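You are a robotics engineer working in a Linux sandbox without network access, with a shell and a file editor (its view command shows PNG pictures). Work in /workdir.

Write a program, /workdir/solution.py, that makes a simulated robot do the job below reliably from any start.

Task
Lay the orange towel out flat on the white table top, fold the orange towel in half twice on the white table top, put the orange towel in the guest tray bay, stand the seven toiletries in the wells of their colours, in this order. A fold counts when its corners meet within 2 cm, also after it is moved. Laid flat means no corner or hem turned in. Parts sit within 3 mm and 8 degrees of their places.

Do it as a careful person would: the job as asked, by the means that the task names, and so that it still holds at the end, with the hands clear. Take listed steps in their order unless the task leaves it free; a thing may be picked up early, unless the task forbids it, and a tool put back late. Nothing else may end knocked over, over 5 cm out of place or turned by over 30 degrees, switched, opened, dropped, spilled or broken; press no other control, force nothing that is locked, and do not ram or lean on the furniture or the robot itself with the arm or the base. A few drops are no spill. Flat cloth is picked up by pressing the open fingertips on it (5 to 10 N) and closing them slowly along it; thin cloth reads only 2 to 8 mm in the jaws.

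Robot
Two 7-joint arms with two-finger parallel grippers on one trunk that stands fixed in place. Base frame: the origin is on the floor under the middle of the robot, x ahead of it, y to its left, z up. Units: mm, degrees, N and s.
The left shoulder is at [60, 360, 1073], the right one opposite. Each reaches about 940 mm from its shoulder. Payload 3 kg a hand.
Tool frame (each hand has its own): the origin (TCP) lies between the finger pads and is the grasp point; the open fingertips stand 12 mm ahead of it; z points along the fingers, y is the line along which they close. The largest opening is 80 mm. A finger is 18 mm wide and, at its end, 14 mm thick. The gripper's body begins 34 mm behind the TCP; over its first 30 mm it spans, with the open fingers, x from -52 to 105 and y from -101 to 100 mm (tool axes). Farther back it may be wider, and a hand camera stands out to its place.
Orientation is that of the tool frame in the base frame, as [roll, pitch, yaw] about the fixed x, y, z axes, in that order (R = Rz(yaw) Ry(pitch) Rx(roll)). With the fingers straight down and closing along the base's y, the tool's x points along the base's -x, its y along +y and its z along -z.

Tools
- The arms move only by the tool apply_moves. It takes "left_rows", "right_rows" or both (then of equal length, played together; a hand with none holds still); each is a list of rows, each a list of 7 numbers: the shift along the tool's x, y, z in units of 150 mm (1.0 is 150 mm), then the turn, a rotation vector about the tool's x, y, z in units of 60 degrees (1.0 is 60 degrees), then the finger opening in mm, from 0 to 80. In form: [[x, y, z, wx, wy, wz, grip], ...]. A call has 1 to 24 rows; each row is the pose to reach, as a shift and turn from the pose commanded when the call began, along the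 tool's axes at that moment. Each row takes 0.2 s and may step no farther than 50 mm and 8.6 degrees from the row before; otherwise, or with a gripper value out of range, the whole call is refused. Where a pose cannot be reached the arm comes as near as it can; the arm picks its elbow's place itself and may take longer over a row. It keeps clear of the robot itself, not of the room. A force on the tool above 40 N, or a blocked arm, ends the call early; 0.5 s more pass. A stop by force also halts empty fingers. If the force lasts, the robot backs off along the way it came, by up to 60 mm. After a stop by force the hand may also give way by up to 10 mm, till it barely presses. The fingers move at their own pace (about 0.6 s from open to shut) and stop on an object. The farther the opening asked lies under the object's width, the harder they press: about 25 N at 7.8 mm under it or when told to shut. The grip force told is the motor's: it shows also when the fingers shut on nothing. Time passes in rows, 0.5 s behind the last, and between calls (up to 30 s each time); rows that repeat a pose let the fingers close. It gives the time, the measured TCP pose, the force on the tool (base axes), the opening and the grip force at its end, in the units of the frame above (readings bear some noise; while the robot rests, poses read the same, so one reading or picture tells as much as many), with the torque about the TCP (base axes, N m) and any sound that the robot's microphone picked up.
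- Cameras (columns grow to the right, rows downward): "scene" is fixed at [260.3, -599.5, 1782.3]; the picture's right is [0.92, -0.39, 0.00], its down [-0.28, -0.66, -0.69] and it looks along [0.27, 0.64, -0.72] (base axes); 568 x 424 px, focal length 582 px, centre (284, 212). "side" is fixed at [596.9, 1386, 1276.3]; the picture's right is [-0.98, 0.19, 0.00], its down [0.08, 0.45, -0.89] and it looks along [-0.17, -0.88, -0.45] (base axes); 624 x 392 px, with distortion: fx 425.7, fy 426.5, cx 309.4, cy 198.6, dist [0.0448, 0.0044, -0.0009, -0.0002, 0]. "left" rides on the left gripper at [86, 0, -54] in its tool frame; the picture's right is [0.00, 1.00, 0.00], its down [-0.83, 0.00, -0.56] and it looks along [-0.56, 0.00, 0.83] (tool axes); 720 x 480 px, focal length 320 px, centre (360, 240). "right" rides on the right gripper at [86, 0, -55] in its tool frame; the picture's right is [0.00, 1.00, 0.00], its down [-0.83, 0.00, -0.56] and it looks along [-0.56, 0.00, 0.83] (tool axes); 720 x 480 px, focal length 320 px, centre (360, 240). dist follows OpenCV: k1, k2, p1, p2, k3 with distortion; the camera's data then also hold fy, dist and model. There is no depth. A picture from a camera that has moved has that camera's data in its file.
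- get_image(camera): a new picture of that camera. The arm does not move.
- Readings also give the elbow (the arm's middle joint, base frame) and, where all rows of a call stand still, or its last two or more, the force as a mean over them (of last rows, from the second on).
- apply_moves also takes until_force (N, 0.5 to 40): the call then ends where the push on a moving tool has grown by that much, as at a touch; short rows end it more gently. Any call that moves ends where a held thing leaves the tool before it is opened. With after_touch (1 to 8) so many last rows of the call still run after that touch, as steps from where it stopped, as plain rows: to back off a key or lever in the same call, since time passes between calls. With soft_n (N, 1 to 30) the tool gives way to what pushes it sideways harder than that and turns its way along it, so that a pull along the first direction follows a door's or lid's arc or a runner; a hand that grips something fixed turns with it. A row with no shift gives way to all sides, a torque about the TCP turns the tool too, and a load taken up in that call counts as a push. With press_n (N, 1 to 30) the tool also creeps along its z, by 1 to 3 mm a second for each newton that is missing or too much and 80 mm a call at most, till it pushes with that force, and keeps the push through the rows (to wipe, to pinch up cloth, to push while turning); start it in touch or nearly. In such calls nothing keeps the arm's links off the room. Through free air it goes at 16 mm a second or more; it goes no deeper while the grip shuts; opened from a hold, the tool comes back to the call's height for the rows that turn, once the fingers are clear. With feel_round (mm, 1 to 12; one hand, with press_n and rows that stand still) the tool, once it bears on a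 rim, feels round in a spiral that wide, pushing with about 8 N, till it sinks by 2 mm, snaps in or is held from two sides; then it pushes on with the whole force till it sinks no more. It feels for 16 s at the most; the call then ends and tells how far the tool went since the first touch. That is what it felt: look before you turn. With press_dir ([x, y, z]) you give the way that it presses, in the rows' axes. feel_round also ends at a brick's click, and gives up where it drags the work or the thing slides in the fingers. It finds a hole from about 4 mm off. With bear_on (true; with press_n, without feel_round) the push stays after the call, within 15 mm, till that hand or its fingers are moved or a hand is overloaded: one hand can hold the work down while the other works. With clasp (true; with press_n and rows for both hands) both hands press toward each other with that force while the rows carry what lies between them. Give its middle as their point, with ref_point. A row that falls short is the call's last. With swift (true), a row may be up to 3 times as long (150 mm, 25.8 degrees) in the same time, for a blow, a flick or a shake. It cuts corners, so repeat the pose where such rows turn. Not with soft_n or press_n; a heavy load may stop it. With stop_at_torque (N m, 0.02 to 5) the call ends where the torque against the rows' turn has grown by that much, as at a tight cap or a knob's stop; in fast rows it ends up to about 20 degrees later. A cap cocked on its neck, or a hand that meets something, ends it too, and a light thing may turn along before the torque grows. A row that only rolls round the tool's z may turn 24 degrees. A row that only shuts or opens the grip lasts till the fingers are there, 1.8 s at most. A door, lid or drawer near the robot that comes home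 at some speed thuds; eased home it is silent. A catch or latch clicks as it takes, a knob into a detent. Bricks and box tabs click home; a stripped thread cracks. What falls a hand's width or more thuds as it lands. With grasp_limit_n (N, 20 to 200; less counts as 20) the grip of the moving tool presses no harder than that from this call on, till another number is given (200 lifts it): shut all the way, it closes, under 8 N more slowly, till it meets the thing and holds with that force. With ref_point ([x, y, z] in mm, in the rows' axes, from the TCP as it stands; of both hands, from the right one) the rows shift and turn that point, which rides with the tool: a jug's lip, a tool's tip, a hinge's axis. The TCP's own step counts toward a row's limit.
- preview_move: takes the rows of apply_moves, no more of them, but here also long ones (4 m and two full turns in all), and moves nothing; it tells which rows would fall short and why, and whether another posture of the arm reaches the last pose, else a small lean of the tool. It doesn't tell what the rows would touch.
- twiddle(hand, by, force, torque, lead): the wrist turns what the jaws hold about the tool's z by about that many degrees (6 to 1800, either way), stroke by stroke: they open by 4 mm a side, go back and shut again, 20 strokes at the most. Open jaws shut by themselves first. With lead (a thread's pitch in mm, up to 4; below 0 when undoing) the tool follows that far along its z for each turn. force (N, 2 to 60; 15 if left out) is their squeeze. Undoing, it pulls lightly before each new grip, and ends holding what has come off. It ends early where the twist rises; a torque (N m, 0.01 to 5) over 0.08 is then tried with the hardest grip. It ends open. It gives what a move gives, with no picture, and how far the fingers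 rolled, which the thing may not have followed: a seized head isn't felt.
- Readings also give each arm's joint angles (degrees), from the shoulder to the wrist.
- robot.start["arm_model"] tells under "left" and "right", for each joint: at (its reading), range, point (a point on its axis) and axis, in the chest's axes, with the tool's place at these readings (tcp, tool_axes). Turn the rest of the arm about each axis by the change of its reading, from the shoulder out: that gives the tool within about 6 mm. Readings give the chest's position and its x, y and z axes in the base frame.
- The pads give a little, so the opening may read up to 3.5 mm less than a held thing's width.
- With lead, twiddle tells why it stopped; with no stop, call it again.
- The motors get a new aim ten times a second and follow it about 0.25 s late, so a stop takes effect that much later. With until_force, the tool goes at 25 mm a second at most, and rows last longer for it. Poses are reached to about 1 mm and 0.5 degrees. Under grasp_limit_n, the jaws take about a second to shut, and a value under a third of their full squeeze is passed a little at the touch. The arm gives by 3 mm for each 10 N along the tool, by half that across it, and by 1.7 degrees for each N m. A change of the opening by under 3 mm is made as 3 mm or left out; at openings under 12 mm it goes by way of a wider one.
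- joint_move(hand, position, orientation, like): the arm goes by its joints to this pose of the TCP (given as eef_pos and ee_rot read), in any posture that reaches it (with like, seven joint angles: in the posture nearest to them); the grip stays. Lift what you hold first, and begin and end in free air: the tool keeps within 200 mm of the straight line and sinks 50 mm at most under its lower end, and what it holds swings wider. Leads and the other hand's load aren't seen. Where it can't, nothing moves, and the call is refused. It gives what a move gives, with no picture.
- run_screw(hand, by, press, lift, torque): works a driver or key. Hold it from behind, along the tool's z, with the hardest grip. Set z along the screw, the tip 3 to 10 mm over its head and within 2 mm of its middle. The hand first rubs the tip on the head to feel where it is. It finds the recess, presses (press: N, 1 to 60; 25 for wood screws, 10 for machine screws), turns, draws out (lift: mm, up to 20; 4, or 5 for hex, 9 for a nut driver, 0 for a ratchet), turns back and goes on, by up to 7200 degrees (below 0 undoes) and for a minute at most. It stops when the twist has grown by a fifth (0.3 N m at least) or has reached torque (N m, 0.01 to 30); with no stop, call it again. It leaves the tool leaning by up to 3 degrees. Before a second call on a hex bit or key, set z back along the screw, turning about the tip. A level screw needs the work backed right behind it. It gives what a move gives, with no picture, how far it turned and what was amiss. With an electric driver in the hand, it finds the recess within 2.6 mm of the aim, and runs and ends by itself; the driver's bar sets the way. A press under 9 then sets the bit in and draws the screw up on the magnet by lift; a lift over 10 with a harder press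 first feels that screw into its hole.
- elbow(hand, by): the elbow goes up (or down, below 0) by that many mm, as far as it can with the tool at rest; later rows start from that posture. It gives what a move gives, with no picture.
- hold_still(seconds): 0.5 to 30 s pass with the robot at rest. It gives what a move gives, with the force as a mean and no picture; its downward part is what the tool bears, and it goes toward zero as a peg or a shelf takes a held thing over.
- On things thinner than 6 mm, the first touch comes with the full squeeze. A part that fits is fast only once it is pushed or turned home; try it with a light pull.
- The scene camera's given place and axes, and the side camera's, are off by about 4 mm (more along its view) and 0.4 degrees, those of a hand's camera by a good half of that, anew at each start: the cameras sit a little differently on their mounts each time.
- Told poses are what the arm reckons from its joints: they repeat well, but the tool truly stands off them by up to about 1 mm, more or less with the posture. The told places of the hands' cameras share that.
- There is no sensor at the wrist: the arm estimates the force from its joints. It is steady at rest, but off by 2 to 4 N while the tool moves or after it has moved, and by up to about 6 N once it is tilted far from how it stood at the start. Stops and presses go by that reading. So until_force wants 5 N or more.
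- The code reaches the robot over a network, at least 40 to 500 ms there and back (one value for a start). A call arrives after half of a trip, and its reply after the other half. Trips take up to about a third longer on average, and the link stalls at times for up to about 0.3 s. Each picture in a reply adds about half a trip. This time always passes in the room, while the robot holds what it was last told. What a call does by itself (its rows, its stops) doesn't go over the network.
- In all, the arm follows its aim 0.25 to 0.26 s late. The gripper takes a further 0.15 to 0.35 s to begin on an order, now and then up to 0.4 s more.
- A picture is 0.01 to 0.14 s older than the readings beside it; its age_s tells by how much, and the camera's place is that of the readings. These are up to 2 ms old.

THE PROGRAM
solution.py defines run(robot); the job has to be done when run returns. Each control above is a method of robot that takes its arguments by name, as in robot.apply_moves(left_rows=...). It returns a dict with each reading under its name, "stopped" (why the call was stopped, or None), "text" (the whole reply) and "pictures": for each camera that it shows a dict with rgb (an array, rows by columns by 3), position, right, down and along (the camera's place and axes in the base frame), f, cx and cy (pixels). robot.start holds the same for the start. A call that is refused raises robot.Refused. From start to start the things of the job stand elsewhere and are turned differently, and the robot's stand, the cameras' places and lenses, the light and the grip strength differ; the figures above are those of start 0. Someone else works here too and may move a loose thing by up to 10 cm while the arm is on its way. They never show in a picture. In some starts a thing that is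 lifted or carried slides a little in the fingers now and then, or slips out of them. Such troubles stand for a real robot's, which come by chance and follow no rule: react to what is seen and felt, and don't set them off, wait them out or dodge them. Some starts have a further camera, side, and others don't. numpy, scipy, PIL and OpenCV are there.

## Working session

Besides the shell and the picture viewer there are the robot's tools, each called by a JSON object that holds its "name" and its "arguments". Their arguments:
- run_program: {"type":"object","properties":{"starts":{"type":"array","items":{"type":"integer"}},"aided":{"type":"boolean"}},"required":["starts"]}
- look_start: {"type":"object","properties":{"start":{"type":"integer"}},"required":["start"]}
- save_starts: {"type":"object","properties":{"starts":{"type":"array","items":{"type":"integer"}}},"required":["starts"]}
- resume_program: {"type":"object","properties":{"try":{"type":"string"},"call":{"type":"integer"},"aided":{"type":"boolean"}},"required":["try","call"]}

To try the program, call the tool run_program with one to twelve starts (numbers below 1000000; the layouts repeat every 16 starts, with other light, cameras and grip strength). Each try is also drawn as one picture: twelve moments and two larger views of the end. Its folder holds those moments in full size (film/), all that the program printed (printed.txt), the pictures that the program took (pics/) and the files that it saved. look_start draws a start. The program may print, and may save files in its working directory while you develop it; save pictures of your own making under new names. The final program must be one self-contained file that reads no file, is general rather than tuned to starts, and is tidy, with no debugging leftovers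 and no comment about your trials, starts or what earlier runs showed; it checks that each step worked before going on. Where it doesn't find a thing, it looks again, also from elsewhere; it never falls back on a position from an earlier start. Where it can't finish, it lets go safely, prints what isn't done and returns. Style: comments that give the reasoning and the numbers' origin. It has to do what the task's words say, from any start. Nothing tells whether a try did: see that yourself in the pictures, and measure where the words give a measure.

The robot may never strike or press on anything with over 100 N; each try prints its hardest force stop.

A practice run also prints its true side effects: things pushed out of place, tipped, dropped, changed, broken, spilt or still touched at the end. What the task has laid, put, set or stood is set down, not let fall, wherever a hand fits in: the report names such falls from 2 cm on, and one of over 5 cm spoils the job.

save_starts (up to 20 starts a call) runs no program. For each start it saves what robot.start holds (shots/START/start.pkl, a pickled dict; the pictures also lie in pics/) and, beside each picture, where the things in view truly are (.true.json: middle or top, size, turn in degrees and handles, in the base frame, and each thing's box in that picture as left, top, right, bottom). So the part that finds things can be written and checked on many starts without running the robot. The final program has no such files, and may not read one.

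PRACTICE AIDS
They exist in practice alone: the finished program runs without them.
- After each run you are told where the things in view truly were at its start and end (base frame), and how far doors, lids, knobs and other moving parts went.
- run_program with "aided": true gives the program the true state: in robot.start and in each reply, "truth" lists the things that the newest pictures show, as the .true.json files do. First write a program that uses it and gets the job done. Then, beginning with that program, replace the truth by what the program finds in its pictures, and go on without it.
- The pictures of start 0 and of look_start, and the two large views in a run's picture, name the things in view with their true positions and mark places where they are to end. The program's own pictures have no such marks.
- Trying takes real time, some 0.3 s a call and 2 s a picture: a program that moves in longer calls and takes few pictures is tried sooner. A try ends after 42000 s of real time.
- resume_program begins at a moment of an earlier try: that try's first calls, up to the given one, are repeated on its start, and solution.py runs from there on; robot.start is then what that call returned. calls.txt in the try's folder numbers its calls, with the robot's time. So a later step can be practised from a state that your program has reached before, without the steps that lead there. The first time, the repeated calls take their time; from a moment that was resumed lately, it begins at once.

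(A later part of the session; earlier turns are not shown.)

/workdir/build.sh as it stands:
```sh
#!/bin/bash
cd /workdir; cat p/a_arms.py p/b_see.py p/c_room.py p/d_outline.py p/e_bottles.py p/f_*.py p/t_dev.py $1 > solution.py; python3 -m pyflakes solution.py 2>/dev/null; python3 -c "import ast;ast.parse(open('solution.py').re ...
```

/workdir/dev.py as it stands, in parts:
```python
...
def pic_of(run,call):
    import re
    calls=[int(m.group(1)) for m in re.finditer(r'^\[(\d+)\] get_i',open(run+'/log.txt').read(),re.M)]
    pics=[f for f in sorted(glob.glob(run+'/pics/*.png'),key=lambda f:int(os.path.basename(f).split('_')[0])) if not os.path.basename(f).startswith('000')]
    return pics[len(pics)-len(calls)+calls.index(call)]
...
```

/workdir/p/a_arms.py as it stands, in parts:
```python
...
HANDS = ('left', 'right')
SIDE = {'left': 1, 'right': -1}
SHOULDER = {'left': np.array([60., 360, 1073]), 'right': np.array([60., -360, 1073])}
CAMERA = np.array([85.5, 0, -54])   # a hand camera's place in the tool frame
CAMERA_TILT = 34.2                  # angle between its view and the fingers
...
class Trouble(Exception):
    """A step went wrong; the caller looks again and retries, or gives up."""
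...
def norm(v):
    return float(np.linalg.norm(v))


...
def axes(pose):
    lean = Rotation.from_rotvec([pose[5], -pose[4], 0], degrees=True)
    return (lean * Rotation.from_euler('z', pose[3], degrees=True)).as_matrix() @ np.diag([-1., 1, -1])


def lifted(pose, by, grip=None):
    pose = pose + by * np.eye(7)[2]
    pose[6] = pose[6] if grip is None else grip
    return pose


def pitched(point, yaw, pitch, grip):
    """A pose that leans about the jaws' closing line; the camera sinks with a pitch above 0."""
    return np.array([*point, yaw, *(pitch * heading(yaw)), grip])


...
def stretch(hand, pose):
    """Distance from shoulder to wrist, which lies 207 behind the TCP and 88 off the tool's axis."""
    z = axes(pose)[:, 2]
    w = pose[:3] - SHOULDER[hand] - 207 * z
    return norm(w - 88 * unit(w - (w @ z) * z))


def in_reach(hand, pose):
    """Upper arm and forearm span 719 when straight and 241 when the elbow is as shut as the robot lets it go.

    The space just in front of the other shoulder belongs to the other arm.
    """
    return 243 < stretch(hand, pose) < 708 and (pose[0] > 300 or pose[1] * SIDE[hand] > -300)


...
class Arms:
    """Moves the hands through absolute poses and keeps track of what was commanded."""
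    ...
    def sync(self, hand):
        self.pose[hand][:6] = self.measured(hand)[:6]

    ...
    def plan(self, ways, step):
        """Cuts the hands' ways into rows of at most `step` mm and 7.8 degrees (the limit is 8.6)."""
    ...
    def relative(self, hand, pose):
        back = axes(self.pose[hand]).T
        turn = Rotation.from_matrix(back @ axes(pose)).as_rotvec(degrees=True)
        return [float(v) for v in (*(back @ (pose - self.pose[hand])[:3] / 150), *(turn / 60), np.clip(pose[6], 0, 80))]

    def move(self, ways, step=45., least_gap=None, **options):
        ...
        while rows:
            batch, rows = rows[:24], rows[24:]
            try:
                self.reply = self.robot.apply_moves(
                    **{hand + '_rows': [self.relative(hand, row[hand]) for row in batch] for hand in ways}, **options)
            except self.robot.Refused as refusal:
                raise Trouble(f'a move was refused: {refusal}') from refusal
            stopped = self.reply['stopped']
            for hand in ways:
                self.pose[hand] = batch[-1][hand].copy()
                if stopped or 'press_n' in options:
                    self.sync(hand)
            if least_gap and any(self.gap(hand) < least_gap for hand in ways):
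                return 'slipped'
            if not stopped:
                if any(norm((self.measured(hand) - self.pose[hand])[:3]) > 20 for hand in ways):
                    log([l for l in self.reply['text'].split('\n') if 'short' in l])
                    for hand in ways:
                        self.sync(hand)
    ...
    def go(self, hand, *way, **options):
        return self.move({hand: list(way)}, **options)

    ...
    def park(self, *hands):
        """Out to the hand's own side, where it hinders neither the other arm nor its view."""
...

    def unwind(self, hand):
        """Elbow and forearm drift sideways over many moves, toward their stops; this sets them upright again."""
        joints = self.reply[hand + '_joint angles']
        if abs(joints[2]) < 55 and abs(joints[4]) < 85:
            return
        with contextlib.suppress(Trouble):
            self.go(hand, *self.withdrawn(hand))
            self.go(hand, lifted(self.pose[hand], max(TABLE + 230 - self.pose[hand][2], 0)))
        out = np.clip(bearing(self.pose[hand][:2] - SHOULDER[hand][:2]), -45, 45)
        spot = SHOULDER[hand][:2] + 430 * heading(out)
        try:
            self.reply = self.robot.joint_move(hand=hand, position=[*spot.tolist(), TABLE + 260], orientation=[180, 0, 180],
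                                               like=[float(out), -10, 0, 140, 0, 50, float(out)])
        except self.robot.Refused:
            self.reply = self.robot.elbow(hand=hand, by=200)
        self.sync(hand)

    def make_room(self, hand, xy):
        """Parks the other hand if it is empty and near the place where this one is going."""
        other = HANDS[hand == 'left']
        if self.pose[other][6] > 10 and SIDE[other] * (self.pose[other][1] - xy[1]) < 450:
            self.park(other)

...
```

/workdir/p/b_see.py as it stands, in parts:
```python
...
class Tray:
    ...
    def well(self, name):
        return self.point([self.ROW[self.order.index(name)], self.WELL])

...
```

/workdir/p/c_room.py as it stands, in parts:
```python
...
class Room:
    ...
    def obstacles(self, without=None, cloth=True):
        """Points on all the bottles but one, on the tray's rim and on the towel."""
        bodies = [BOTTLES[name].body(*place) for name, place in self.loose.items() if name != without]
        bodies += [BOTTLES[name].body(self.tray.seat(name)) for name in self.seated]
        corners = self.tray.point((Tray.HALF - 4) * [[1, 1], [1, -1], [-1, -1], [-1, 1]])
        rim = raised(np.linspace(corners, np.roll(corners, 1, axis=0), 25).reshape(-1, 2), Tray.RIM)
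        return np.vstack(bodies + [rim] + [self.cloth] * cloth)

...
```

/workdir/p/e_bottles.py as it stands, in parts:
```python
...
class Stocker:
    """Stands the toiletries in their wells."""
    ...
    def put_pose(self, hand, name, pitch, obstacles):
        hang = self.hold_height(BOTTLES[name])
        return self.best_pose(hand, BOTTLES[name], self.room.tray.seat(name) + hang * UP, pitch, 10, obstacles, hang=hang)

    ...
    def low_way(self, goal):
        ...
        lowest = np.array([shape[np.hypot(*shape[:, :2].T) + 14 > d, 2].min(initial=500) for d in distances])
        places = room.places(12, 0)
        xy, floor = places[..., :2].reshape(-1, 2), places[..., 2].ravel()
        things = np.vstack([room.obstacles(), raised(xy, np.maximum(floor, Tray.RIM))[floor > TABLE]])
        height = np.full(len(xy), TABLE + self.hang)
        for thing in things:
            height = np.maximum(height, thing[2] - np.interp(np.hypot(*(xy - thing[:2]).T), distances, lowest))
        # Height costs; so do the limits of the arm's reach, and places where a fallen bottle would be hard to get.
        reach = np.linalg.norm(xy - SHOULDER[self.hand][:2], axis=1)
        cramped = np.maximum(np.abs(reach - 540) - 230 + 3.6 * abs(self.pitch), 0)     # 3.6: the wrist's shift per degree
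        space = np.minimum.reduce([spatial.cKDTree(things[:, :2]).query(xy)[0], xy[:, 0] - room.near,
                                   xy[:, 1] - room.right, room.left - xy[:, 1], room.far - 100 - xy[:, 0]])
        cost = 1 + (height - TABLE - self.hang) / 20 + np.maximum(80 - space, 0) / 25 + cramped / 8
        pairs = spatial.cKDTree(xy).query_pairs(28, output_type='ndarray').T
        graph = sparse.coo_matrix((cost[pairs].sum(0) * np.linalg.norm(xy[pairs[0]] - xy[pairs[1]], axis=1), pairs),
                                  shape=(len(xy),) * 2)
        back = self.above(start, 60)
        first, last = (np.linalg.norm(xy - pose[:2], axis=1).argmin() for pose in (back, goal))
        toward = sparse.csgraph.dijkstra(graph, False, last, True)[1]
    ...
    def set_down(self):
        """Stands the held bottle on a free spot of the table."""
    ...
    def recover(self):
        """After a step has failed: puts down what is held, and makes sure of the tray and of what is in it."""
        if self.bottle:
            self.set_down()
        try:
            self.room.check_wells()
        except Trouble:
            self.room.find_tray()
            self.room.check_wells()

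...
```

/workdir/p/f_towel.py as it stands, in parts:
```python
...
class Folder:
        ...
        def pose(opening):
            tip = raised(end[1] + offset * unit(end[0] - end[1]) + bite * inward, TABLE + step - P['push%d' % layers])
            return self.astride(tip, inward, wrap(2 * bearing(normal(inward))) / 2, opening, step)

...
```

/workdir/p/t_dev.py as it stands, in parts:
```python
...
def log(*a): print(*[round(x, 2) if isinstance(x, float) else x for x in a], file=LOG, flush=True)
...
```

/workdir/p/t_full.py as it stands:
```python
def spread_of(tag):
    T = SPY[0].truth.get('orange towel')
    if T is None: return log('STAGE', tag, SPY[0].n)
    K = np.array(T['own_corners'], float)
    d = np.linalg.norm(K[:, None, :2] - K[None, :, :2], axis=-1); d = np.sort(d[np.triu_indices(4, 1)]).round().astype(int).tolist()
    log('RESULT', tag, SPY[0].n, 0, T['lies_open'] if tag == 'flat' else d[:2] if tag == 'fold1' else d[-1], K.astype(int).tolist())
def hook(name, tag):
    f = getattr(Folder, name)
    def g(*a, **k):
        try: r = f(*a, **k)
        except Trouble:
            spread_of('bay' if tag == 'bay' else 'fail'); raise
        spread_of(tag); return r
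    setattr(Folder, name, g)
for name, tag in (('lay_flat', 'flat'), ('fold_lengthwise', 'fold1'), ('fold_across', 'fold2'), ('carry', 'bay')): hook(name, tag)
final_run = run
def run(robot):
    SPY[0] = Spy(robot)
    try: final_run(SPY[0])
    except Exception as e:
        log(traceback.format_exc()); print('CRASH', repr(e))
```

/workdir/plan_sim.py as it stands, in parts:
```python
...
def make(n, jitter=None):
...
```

```bash
cd /workdir; sed -n '644,700p;826,846p' runs/052_start85/log.txt | grep -v get_i | cut -c1-230
```

```text
choice ('red', 'left', -25) []
[394] apply 2s t=781.8  R [ 339.6 -680.1 1019.5] [ 180.    0. -180.] F [ 0.2 -0.2 -1.3] gap 80.0 [-12 -21 -36 145 -15  54 -37] 
[395] apply 3s t=787.2  L [620.3 -78.9 937.3] [166.  -8.  14.] F [ 2.2  1.3 -0.1] gap 78.0 [  50   31  -14  102   17   33 -140] 
[396] apply 2s t=789.8  L [ 687.6 -197.4  859.5] [-180.  -25.  -40.] F [ 2.1 -0.6 -1. ] gap 78.0 [  44   59   -3   67    3   29 -180] 
TROUBLE no clear way to grasp the red bottle
[398] apply 4s t=795.7  L [417.3 469.1 988.3] [178.   6. 127.] F [ 1.7 -2.4 -1.7] gap 78.0 [  8 -28 -28 159 -12  44 -63] 
[399] apply 1s t=797.7  L [ 340.1  681.  1020. ] [-180.    0.  180.] F [ 1.7 -1.3 -0.7] gap 78.0 [-14 -21 -34 145 -14  53 -38] 
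[400] apply 2s t=801.5  R [ 438.4 -241.7  966.6] [180. -34. -90.] F [-0.5  0.9  0. ] gap 80.0 [ 18  -7  11 144 -31  65 -42] 
   well red [-12. -12.   0.] 0.0
   well blue [ 0.2 -0.8  0. ] 0.89
   well pink [ 0.8 -0.7  0. ] 0.88
   well white [-1.5 -0.2  0. ] 0.83
   well yellow [-12. -12.   0.] 0.0
   well green [ 1.5 -1.4  0. ] 0.81
   well purple [-12. -12.   0.] 0.0
[402] apply 2s t=805.6  R [ 535.9 -388.4 1017.7] [180.   1. 180.] F [-1.7  2.2  0.1] gap 80.0 [  3  -9  -6 137  -1  51  -3] 
[404] apply 2s t=808.3  R [ 536.  -166.7 1016.4] [-180.    1.  180.] F [-1.9 -0.6 -0.4] gap 80.0 [ 14  -2   8 130   0  52  22] 
[406] apply 2s t=811.0  R [ 535.1   51.9 1016.6] [-180.    1.  180.] F [-1.2  1.8  0.6] gap 80.0 [ 26  17  17 105  -6  58  45] 
[408] apply 2s t=814.4  R [ 433.8 -328.2 1054. ] [ 180.  -26. -180.] F [-3.5  1.   0.2] gap 80.0 [  4 -12   0 132   2  86   3] 
[410] apply 2s t=817.4  R [ 432.6  -36.4 1052.6] [-180.  -26. -180.] F [-1.5  0.1  1.5] gap 80.0 [ 19   5  16 114  14  84  32] 
[412] apply 1s t=819.8  R [574.7 -58.2 973.1] [180.  -9. 180.] F [-2.9  1.5 -0.7] gap 80.0 [ 18  19  12 107   1  62  29] 
[414] apply 2s t=822.5  R [ 576.3 -277.3  973.5] [-180.   -9. -180.] F [-1.2  0.4  0.7] gap 80.0 [  5   7   4 123   1  59   8] 
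[416] apply 1s t=825.0  R [ 574.9 -477.9  973. ] [-180.   -9. -180.] F [-2.4  1.  -0.4] gap 80.0 [ -7   8  -6 122  -1  59 -12] 
[418] apply 2s t=828.5  L [ 498.8  292.7 1086.7] [180. -14. 180.] F [ 0.6 -0.4  0. ] gap 78.0 [  6 -10   1 125   2  79   7] 
choice ('red', 'left', 30) []
[420] apply 2s t=832.0  R [ 339.4 -678.8 1019.3] [180.   0. 180.] F [-0.5 -0.2  1.3] gap 80.0 [-22 -20 -27 145 -10  53 -41] 
[421] apply 3s t=836.2  L [ 698.3 -199.7  862.1] [-180.   30.  120.] F [ 1.  -0.9 -0.8] gap 78.0 [ 32  61  13  66   1  26 -25] 
[423] apply 1s t=837.5  L [ 699.7 -201.   862.6] [-180.   30.  120.] F [ 1.6  0.4 -0.7] gap 54.0 [ 32  61  13  65   1  27 -25] 
[424] apply 3s t=841.4 {'until_force': 6} L [ 720.1 -201.2  786.5] [-180.   30.  120.] F [ 2.9 -0.8 -0.9] gap 54.0 [ 33  76  13  48   1  29 -28] 
[425] apply 1s t=843.1  L [ 720.3 -201.1  786.7] [-180.   30.  120.] F [ 3.1 -0.7 -0.8] gap 32.5 [ 33  76  13  48   1  29 -28] 
[426] apply 6s t=848.9  L [451.9 -18.5 815.6] [180.  30. 136.] F [ 3.  -2.2 -1.4] gap 32.5 [ 34  28  15 142  22 -21 -21] 
     TRUTH red face cream pot [449.0, -16.0, 794.0] 0
[427] apply 6s t=853.8  L [ 259.1 -207.1  841.7] [-180.   30.  172.] F [ 2.9 -0.9 -2.9] gap 32.5 [132  48 -55 123  24  21  60] 
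     TRUTH red face cream pot [255.0, -206.0, 820.0] 0
['left hand out of reach, approached as far as the arm can: row 16 (row 16: the arm would meet the other arm; short by 18.0 mm and 2.0 degrees)']
TROUBLE the arm fell short of its aim
[428] apply 4s t=858.0  L [325.1  12.7 813.6] [-180.   30.  180.] F [-0.1 -3.  -1.7] gap 32.5 [126  35 -54 155  26  -4  53] 
     TRUTH red face cream pot [321.0, 13.0, 792.0] 0
[429] apply 3s t=860.8 {'until_force': 5} L [325.7  12.7 786.7] [-180.   30.  180.] F [ 2.8 -2.4  0.3] gap 32.5 [118  38 -46 154  26  -8  55] row 11 (left hand): the force on the tool changed by as much as was asked
     TRUTH red face cream pot [322.0, 13.0, 765.0] 0
[430] apply 1s t=862.2  L [325.9  12.5 787.7] [-180.   30.  180.] F [ 1.  -2.4  0.2] gap 43.5 [119  38 -46 154  26  -8  55] 
[431] apply 1s t=864.2  L [325.1  13.2 877.1] [-180.   30.  180.] F [ 1.8 -2.  -2.7] gap 43.5 [148  33 -76 158  27   6  50] 
[432] apply 1s t=865.2  L [325.   13.  889.9] [-180.   30. -180.] F [ 2.7 -1.6 -3.4] gap 43.5 [152  33 -81 158  26   8  49] 
[433] apply 1s t=866.8  L [325.5  13.1 970.3] [-180.   30.  180.] F [ 1.8 -0.6 -1.3] gap 43.5 [164  74 -95 152  70  49  15] 
[434] joint 4s t=872.7 {'hand': 'left', 'position': [364.05591591021545, 55.94408408978461, 1000.0], 'orientation': [180, 0, 180], 'like': [-45.0, -10, 0, 140, 0, 50, -45.0]} L [364.   56.2 999.9] [-180.    0. -180.] F [ 2.5 -1.9 
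choice ('red', 'left', -15) []
[526] apply 3s t=1045.2  L [324.6  12.3 860.6] [ 180.  -15. -180.] F [ 1.4 -1.7 -0.6] gap 77.5 [ -2  13  51 143   2  39  47] 
[528] apply 1s t=1047.2  L [325.7  10.7 860.8] [ 180.  -15. -180.] F [ 2.5 -2.   0.3] gap 53.5 [ -2  14  50 142   1  39  48] 
[529] apply 2s t=1050.8 {'until_force': 6} L [325.5  10.8 784.9] [ 180.  -15. -180.] F [ 2.5 -1.  -0.7] gap 53.5 [  6  27  39 141 -13  29  56] 
[530] apply 2s t=1052.5  L [325.5  10.8 785. ] [ 180.  -15. -180.] F [ 2.5 -0.9 -0.8] gap 32.5 [  6  27  39 141 -13  29  56] 
[531] apply 3s t=1055.1  R [ 339.2 -679.5 1020.1] [-180.   -0.  180.] F [-0.3 -0.5  1. ] gap 80.0 [-53 -18   4 146   1  52 -50] 
[532] apply 8s t=1062.3  L [ 235.9 -185.8  808.2] [-180.  -15.   41.] F [ 1.   0.  -2.4] gap 32.5 [ 12  77  77 110 -87  88 -19] 
     TRUTH red face cream pot [237.0, -185.0, 788.0] 0
[533] apply 1s t=1063.1  L [ 236.1 -186.2  808.1] [-180.  -15.   41.] F [ 0.9 -0.1 -1.1] gap 32.5 [ 12  77  77 110 -87  88 -19] 
['left hand out of reach, approached as far as the arm can: row 1 (row 1: the arm would meet the other arm; short by 12.0 mm and 6.0 degrees)']
TROUBLE the arm fell short of its aim
[534] apply 1s t=1064.5  L [ 236.7 -186.1  807.1] [-180.  -15.   42.] F [ 1.5  0.5 -0.9] gap 32.5 [ 12  77  77 110 -87  88 -18] 
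['left hand out of reach, approached as far as the arm can: row 2 (row 2: the arm would meet the other arm; short by 1.0 mm and 5.0 degrees)']
TROUBLE the arm fell short of its aim
[535] apply 1s t=1065.8  L [ 235.7 -186.7  807.1] [180. -15.  44.] F [ 1.6 -2.5 -1.2] gap 32.5 [ 12  77  77 110 -86  88 -16] 
['left hand out of reach, approached as far as the arm can: row 2 (row 2: the arm would meet the other arm; short by 1.0 mm and 3.0 degrees)']
TROUBLE the arm fell short of its aim
[536] apply 1s t=1067.2  L [ 235.7 -186.4  807.1] [180. -15.  44.] F [ 1.5 -2.8 -1.1] gap 32.5 [ 12  77  77 110 -86  88 -16] 
['left hand out of reach, approached as far as the arm can: row 2 (row 2: the arm would meet the other arm; short by 1.0 mm and 5.0 degrees)']
TROUBLE the arm fell short of its aim
```

```bash
cd /workdir; cat > pf.py <<'EOF'
import plan_sim as ps, numpy as np, itertools
S=ps.S
for n in (5,14,13,0):
    r=ps.make(n); st=S.Stocker(r); r.loose={}
    for b in ('red','white'):
      for seated in ([],[x for x in S.BOTTLES if x!=b]):
        r.seated=set(seated)
        for hand in S.HANDS:
            print(n,b,len(seated),hand[0],r.tray.well(b),[(p,round(float(c)),int(q[3]),int(min(S.stretch(hand,S.lifted(q,by)) for by in (0,30,60,95)))) for p in (0,12,22,30,-15,-25,-32,-40) for c,q in [st.put_pose(hand,b,p,r.obstacles())] if c<1e3])
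EOF
python3 pf.py; grep -l "choice ('red', 'left'" runs/*/log.txt
```

```text
5 red 0 l [ 305.4 -368.6] [(0, 0, 0, 681), (12, 0, 0, 668), (22, 0, 0, 660), (30, 0, 0, 654), (-15, 0, 0, 700), (-25, 0, 9, 699), (-32, 1, 19, 686), (-40, 1, 19, 689)]
5 red 0 r [ 305.4 -368.6] [(30, 4, 130, 244), (-25, 0, 0, 253), (-32, 0, 0, 280), (-40, 0, 0, 311)]
5 red 6 l [ 305.4 -368.6] [(12, 0, 0, 668), (22, 0, 0, 660), (30, 0, 0, 654), (-15, 5, -140, 702), (-25, 5, -220, 613), (-32, 5, -210, 609), (-40, 5, -210, 598)]
5 red 6 r [ 305.4 -368.6] []
5 white 0 l [ 350.3 -368.6] [(0, 0, 0, 696), (12, 0, 0, 681), (22, 0, 0, 671), (30, 0, 0, 664), (-15, 1, 20, 699), (-25, 1, 30, 688), (-32, 1, 30, 688), (-40, 1, 30, 688)]
5 white 0 r [ 350.3 -368.6] [(12, 5, 160, 245), (22, 4, 120, 252), (30, 4, 110, 258), (-15, 0, 0, 259), (-25, 0, 0, 298), (-32, 0, 0, 325), (-40, 0, 0, 356)]
5 white 6 l [ 350.3 -368.6] [(0, 9, -40, 696), (12, 2, -40, 660), (22, 2, -40, 633), (30, 2, -40, 615), (-15, 5, -220, 651), (-25, 5, -220, 626), (-32, 5, -220, 612), (-40, 5, -220, 598)]
5 white 6 r [ 350.3 -368.6] []
14 red 0 l [ 305.4 -418.6] [(12, 1, -29, 698), (22, 0, -9, 696), (30, 0, -9, 687), (-15, 3, -260, 678), (-25, 3, -260, 650), (-32, 3, -260, 635), (-40, 3, -260, 622)]
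14 red 0 r [ 305.4 -418.6] [(22, 5, 150, 245), (30, 4, 120, 252), (-25, 0, 0, 258), (-32, 0, 0, 284), (-40, 0, 0, 315)]
14 red 6 l [ 305.4 -418.6] [(12, 3, -29, 698), (22, 0, -9, 696), (30, 0, -9, 687), (-15, 5, -220, 685), (-25, 5, -220, 662), (-32, 5, -210, 658), (-40, 5, -210, 646)]
14 red 6 r [ 305.4 -418.6] []
14 white 0 l [ 350.3 -418.6] [(12, 2, -59, 702), (22, 1, -19, 697), (30, 0, -9, 697), (-15, 4, -250, 692), (-25, 4, -250, 664), (-32, 4, -250, 648), (-40, 4, -250, 634)]
14 white 0 r [ 350.3 -418.6] [(12, 4, 130, 244), (22, 3, 100, 246), (30, 3, 90, 247), (-15, 0, 0, 264), (-25, 0, 0, 302), (-32, 0, 0, 329), (-40, 0, 0, 359)]
14 white 6 l [ 350.3 -418.6] [(22, 2, -39, 681), (30, 2, -39, 663), (-15, 5, -220, 698), (-25, 5, -220, 674), (-32, 5, -220, 659), (-40, 5, -220, 646)]
14 white 6 r [ 350.3 -418.6] []
13 red 0 l [ 305.4 -468.6] [(30, 2, -50, 693), (-32, 3, -260, 682), (-40, 3, -260, 669)]
13 red 0 r [ 305.4 -468.6] [(22, 4, 109, 243), (30, 3, 99, 256), (-25, 0, 0, 269), (-32, 0, 0, 295), (-40, 0, 0, 324)]
13 red 6 l [ 305.4 -468.6] [(30, 11, -50, 693), (-40, 8, -220, 684)]
13 red 6 r [ 305.4 -468.6] []
13 white 0 l [ 350.3 -468.6] [(-32, 4, -250, 695), (-40, 3, -260, 682)]
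13 white 0 r [ 350.3 -468.6] [(12, 3, 100, 246), (22, 3, 80, 246), (30, 3, 80, 258), (-15, 0, 0, 275), (-25, 0, 0, 312), (-32, 0, 0, 339), (-40, 0, 0, 368)]
13 white 6 l [ 350.3 -468.6] [(-40, 5, -220, 694)]
13 white 6 r [ 350.3 -468.6] []
0 red 0 l [305.4 -68.6] [(0, 0, 0, 406), (12, 0, 0, 386), (22, 0, 0, 373), (30, 0, 0, 365), (-15, 0, 0, 435), (-25, 0, 0, 457), (-32, 0, 0, 474), (-40, 0, 0, 492)]
0 red 0 r [305.4 -68.6] [(0, 0, 0, 293), (12, 0, 0, 267), (22, 0, 0, 250), (30, 0, -10, 254), (-15, 0, 0, 331), (-25, 0, 0, 359), (-32, 0, 0, 379), (-40, 0, 0, 402)]
0 red 6 l [305.4 -68.6] [(12, 0, 0, 386), (22, 0, 0, 373), (30, 0, 0, 365), (-15, 5, -220, 358), (-25, 5, -220, 333), (-32, 5, -210, 326), (-40, 5, -210, 315)]
0 red 6 r [305.4 -68.6] [(12, 0, 0, 267), (22, 0, 0, 250), (30, 0, -10, 254), (-15, 5, 220, 243), (-25, 5, 140, 303), (-32, 5, 150, 289), (-40, 5, 150, 294)]
0 white 0 l [350.3 -68.6] [(0, 0, 0, 429), (12, 0, 0, 407), (22, 0, 0, 391), (30, 0, 0, 381), (-15, 0, 0, 462), (-25, 0, 0, 486), (-32, 0, 0, 504), (-40, 0, 0, 524)]
0 white 0 r [350.3 -68.6] [(0, 0, 0, 323), (12, 0, 0, 295), (22, 0, 0, 275), (30, 0, 0, 262), (-15, 0, 0, 364), (-25, 0, 0, 394), (-32, 0, 0, 415), (-40, 0, 0, 439)]
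0 white 6 l [350.3 -68.6] [(0, 9, -40, 429), (12, 2, -40, 390), (22, 2, -40, 361), (30, 2, -40, 343), (-15, 5, -220, 381), (-25, 5, -220, 354), (-32, 5, -220, 339), (-40, 5, -140, 461)]
0 white 6 r [350.3 -68.6] [(0, 9, -39, 323), (12, 2, 40, 282), (22, 2, -39, 324), (30, 2, -39, 328), (-15, 5, 140, 322), (-25, 5, 140, 325), (-32, 5, 140, 329), (-40, 5, 140, 334)]
runs/026_start34/log.txt
runs/027_start39/log.txt
runs/029_start47/log.txt
runs/052_start85/log.txt
```

```bash
cd /workdir; grep -A14 "choice ('red', 'left'" runs/026_start34/log.txt | grep -v get_i | cut -c1-150 | head -16; grep -h "meet the" runs/*/log.txt | cut -c1-60 | sort | uniq -c | sort -rn | head -5; grep -B2 "meet the" runs/04[2-5]*/log.txt | cut -c1-200 | head
```

```text
choice ('red', 'left', 12)
[113] apply 4s t=176.2  L [721.3 -96.1 862.5] [ 180.   12. -180.] F [-1.4  1.   0.8] gap 78.3 [ 23  59  22  63 -32  54  50] 
[114] apply 1s t=177.0  L [721.2 -95.2 861.5] [ 180.   12. -180.] F [-0.6 -0.8  1.3] gap 78.3 [ 22  59  22  63 -32  53  51] 
[116] apply 2s t=179.4  L [724.  -87.3 785.2] [ 180.   12. -180.] F [ 0.2 -1.   1.8] gap 54.3 [ 22  67  21  60 -35  48  52] 
[117] apply 2s t=181.3  L [723.8 -87.4 785.2] [ 180.   12. -180.] F [ 0.1 -0.9  2. ] gap 32.4 [ 22  67  21  60 -35  48  52] 
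[118] apply 7s t=186.1  L [ 323.1 -355.7  909.9] [ 180.   12. -180.] F [ 0.9 -2.2  0.5] gap 32.4 [ 36  68  65  69 -72  79  99] 
     TRUTH red face cream pot [318.0, -355.0, 889.0] 1
time: 186.1
left_eef_pos: [323.1, -355.7, 909.9]
left_ee_rot: [179.9, 12.0, -179.7]
left_ft_force: [0.9, -2.2, 0.5]
left_torque: [0.2, 0.04, 0.16]
left_finger_gap: 32.4
left_gripper_force: 38.2
     22 ['left hand out of reach, approached as far as the arm can: 
      7 left hand out of reach, approached as far as the arm can: ro
      2 ['right hand out of reach, approached as far as the arm can:
      1 right hand out of reach, approached as far as the arm can: r
      1 ["right hand out of reach, approached as far as the arm can:
```

```bash
cd /workdir; cat > p/t_probe.py <<'EOF'

def run(robot):
    import re, pickle
    arms = Arms(robot); arms.park('right')
    arms.go('left', dict(xy=(480, -100), z=1000, yaw=-40)); arms.unwind('left'); arms.go('left', dict(xy=(480, -100), z=1000, yaw=-40)); res = []
    for xy in ((305, -368), (350, -368), (395, -368), (305, -418), (350, -418), (305, -280), (260, -200), (305, -200), (260, -100), (260, 0)):
        for z in (790, 885):
            o = []
            for pitch, yaw in ((0, 0), (12, 0), (30, 0), (-15, 0), (-25, 0), (0, -90), (22, -40), (30, -90), (-25, -90), (-25, -210)):
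                p = pitched([*xy, z], yaw, pitch, 30); q = p.copy(); q[0] = 450; q[1] = -250; q[2] = 890
                rows = arms.plan({'left': [q, lifted(p, 890 - z), p]}, 150)
                rows = [arms.relative('left', rows[i]['left']) for i in np.unique(np.linspace(0, len(rows) - 1, 24).round().astype(int))]
                text = robot.preview_move(left_rows=rows)['text']
                s = [float(x) for x in re.findall(r'short by ([\d.]+)', text)]
                w = p[:3] - 207 * axes(p)[:, 2]
                res.append((p, text))
                o.append(f"{norm(w - SHOULDER['right']):.0f}/{stretch('left', p):.0f}" + (f"{'M' if 'meet' in text else 'x'}{max(s):.0f}" if s else ''))
            log(xy, z, *[x.ljust(12) for x in o])
    pickle.dump(res, open('probe.pkl', 'wb'))
EOF
./build.sh p/t_probe.py
```

```text
(no output)
```

{"name": "run_program", "arguments": {"starts": [85], "aided": true}}

```text
start 85: the program ran to its end; ended at 25 s after 204 calls; force stops 0; side effects: none; picture: runs/053_start85/film.png
truly, at the start (base frame, mm): orange towel middle [497.0, 103.0, 764.0], its own corners [[428.0, 78.0, 743.0], [514.0, -4.0, 743.0], [567.0, 233.0, 743.0], [391.0, 96.0, 743.0]], 24% lying open; white table top top [565.0, 40.0, 740.0], turned -90.0 degrees; guest tray bay top [440.0, -218.0, 746.0], turned -90.0 degrees; green shampoo miniature middle [753.0, -338.0, 782.0], turned -30.0 degrees; yellow conditioner miniature middle [803.0, -104.0, 782.0], turned -153.0 degrees; blue shower gel miniature middle [732.0, 40.0, 777.0], turned 66.0 degrees; pink body lotion miniature middle [702.0, -223.0, 777.0], turned -153.0 degrees; purple bath foam miniature middle [773.0, -182.0, 785.0], turned -51.0 degrees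; white hand wash miniature middle [596.0, -59.0, 779.0], turned -47.0 degrees; red face cream pot middle [818.0, -257.0, 765.0], turned 159.0 degrees; bamboo guest tray middle [440.0, -250.0, 753.0], turned -90.0 degrees; hand towel middle [832.0, -6.0, 965.0], its own corners [[837.0, -146.0, 828.0], [844.0, 135.0, 835.0], [824.0, 127.0, 853.0], [824.0, -144.0, 859.0]], 8% lying open
truly, at the end (base frame, mm): orange towel middle [497.0, 103.0, 764.0], its own corners [[428.0, 78.0, 743.0], [514.0, -4.0, 743.0], [567.0, 233.0, 743.0], [391.0, 96.0, 743.0]], 24% lying open; white table top top [565.0, 40.0, 740.0], turned -90.0 degrees; guest tray bay top [440.0, -218.0, 746.0], turned -90.0 degrees; green shampoo miniature middle [753.0, -338.0, 782.0], turned -30.0 degrees; yellow conditioner miniature middle [803.0, -104.0, 782.0], turned -153.0 degrees; blue shower gel miniature middle [732.0, 40.0, 777.0], turned 66.0 degrees; pink body lotion miniature middle [702.0, -223.0, 777.0], turned -153.0 degrees; purple bath foam miniature middle [773.0, -182.0, 785.0], turned -51.0 degrees; white hand wash miniature middle [596.0, -59.0, 779.0], turned -47.0 degrees; red face cream pot middle [818.0, -257.0, 765.0], turned 159.0 degrees; bamboo guest tray middle [440.0, -250.0, 753.0], turned -90.0 degrees; hand towel middle [832.0, -6.0, 965.0], its own corners [[837.0, -146.0, 828.0], [844.0, 135.0, 835.0], [824.0, 127.0, 853.0], [824.0, -144.0, 859.0]], 8% lying open
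```

```bash
cd /workdir; cat runs/053_start85/log.txt
```

```text
(305, -368) 790 257/684      218/673      176/663M35   310/703      346/718      257/684      211/630      283/610      280/773x82   198/632     
(305, -368) 885 246/680      203/668      142/654M35   299/700      333/714      246/680      190/620      263/595      263/772x82   173/621     
(350, -368) 790 300/700      260/686      214/674      354/721      389/738x39   300/700      251/644      322/627      320/787x74   237/645     
(350, -368) 885 291/696      248/681      187/664      344/718      378/734x39   291/696      234/633      305/612      305/786x74   217/634     
(395, -368) 790 344/717      303/702      254/687      397/741x32   433/760x67   344/717      293/660      363/645      361/803x129  279/660     
(395, -368) 885 336/714      292/697      232/677      389/738x32   423/756x67   336/714      279/649      348/631      348/801x129  262/649     
(305, -418) 790 263/732x14   225/721M25   185/712M62   315/749x59   351/764x105  263/732x16   207/678      270/656      300/821x108  195/680M12  
(305, -418) 885 252/728x14   211/716M25   153/703M62   304/746x59   338/759x105  252/728x16   186/668      249/642      285/820x108  170/670M12  
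(350, -418) 790 305/746x37   266/733x13   221/721M12   358/767x79   394/782x23   305/746x38   248/691      311/671      338/834x96   235/692     
(350, -418) 885 296/743x37   254/728x13   196/713M12   349/763x79   382/778x23   296/743x38   231/681      294/658      324/833x96   215/682     
(305, -280) 790 269/602      232/590      193/579M12   320/623      355/640      269/602      244/548      323/531      263/690      230/549     
(305, -280) 885 258/598      218/583      163/568M12   309/619      342/635      258/598      227/536      306/514      245/688      210/537     
(260, -200) 790 267/512      238/501      214/493M26   311/532      343/549      267/512      269/461      347/444      233/600      257/462     
(260, -200) 885 257/507      225/494      187/481M26   300/528      329/543      257/507      253/446      331/423      213/598      239/448     
(305, -200) 790 302/529      270/515      237/503      349/552      381/571      302/529      295/475      374/461      273/614      282/476     
(305, -200) 885 293/524      258/508      214/491      339/548      369/566      293/524      280/460      360/442      256/612      265/461     
(260, -100) 790 337/421      314/407      296/398      373/444      399/463      337/421      352/370      428/358      281/506      342/371     
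(260, -100) 885 329/414      304/398      277/383      363/439      388/457      329/414      340/351      415/333      264/503      328/352     
(260, 0) 790 419/333      401/317      387/306x10   448/360      470/383      419/333      443/284      515/279      351/414      433/285     
(260, 0) 885 412/324      393/305      373/286x10   441/354      461/377      412/324      433/259      505/248      338/410      422/258     
```

```bash
cd /workdir; python3 - <<'EOF'
s=open('p/a_arms.py').read()
s=s.replace("""    The space just in front of the other shoulder belongs to the other arm.
    \"\"\"
    return 243 < stretch(hand, pose) < 708 and (pose[0] > 300 or pose[1] * SIDE[hand] > -300)""","""    The robot also keeps the wrist some 220 away from the other shoulder.
    \"\"\"
    return 243 < stretch(hand, pose) < 708 and norm(pose[:3] - 207 * axes(pose)[:, 2] - SHOULDER[OTHER[hand]]) > 240""")
s=s.replace("SIDE = {'left': 1, 'right': -1}\n","SIDE = {'left': 1, 'right': -1}\nOTHER = {'left': 'right', 'right': 'left'}\n")
s=s.replace("other = HANDS[hand == 'left']","other = OTHER[hand]")
s=s.replace("""                    for hand in ways:
                        self.sync(hand)
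                    raise Trouble('the arm fell short of its aim')""","""                    for hand in ways:
                        self.raise_elbow(hand)
                    raise Trouble('the arm fell short of its aim')""")
s=s.replace("""    def unwind(self, hand):
""","""    def raise_elbow(self, hand):
        with contextlib.suppress(self.robot.Refused):
            self.reply = self.robot.elbow(hand=hand, by=200)
        self.sync(hand)

    def unwind(self, hand, always=False):
""")
s=s.replace("if abs(joints[2]) < 55 and abs(joints[4]) < 85:","if abs(joints[2]) < 55 and abs(joints[4]) < 85 and not always:")
s=s.replace("""        except self.robot.Refused:
            self.reply = self.robot.elbow(hand=hand, by=200)
        self.sync(hand)

    def make_room""","""        except self.robot.Refused:
            self.raise_elbow(hand)
        self.sync(hand)

    def make_room""")
open('p/a_arms.py','w').write(s)
s=open('p/e_bottles.py').read()
s=s.replace("""        reach = np.linalg.norm(xy - SHOULDER[self.hand][:2], axis=1)
        cramped = np.maximum(np.abs(reach - 540) - 230 + 3.6 * abs(self.pitch), 0)     # 3.6: the wrist's shift per degree
""","""        own, other = (np.linalg.norm(xy - SHOULDER[hand][:2], axis=1) for hand in (self.hand, OTHER[self.hand]))
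        shift = 3.6 * abs(self.pitch)       # of the wrist
        cramped = np.maximum(np.maximum(np.abs(own - 540) - 230, 310 - other) + shift, 0)
""")
s=s.replace("""        if self.bottle:
            self.set_down()
        try:""","""        try:
            if self.bottle:
                self.set_down()
        except Trouble:
            self.arms.unwind(self.hand, always=True)
            raise
        try:""")
open('p/e_bottles.py','w').write(s)
EOF
./build.sh p/t_full.py; python3 plan_sim.py 0; python3 - <<'EOF'
import dev,cv2,numpy as np
ims=[cv2.imread(dev.pic_of('runs/052_start95',c)) for c in (142,172)]
cv2.imwrite('v/a.jpg',np.hstack(ims))
EOF
```

```text
0 [272. 230.] (yelL) | yelR redR pinR whiR purL12 greL bluL12 ok 10s
1 [402. -20.] | bluR redR pinR12 greR12 yelR12 whiR12 purR ok 5s
2 [302. 110.] | pinR bluR greR redR-25 whiR-15 purR22 yelR22 ok 8s
3 [372.  10.] (pinR) | pinR purR greR redR bluR yelR12 whiR12 ok 4s
4 [332.  70.] (purL) | bluR pinR greR yelR redR12 whiR22 (purL) purR-25 ok 6s
5 [312. 100.] | pinR bluR greR12 (whiL) (purR12) redR30 whiR-15 purR yelR22 ok 10s
6 [402.  10.] (pinR) | yelR redR bluR pinR whiR purR greR30 ok 4s
7 [372. 110.] | greR bluR redR12 whiR12 yelR12 pinR22 purR ok 6s
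8 [352.  20.] (greR) (whiR) | greR pinR yelR bluR redR22 whiR purR ok 5s
9 [342.  50.] (whiR) | yelR pinR greR bluR redR12 whiR purR ok 6s
10 [432.  10.] (greR) | whiR greR yelR12 pinR12 purR12 redR12 (bluR-25) bluR22 ok 6s
11 [362. -10.] (whiR) (redR) | yelR greR redR12 whiR bluR22 pinR30 purR ok 6s
12 [402.   0.] | pinR redR yelR bluR greR (purR22) (whiR40) whiR purR ok 5s
13 [362.   0.] (purR) (redR) | pinR yelR bluR greR redR22 whiR22 purR ok 5s
14 [342.  50.] (bluR) | bluR yelR12 greR12 pinR22 redR30 whiR-15 purR12 ok 8s
15 [342. 130.] (greL) | pinR yelR redR12 whiL purR12 bluR22 (greL) greR30 ok 9s
```

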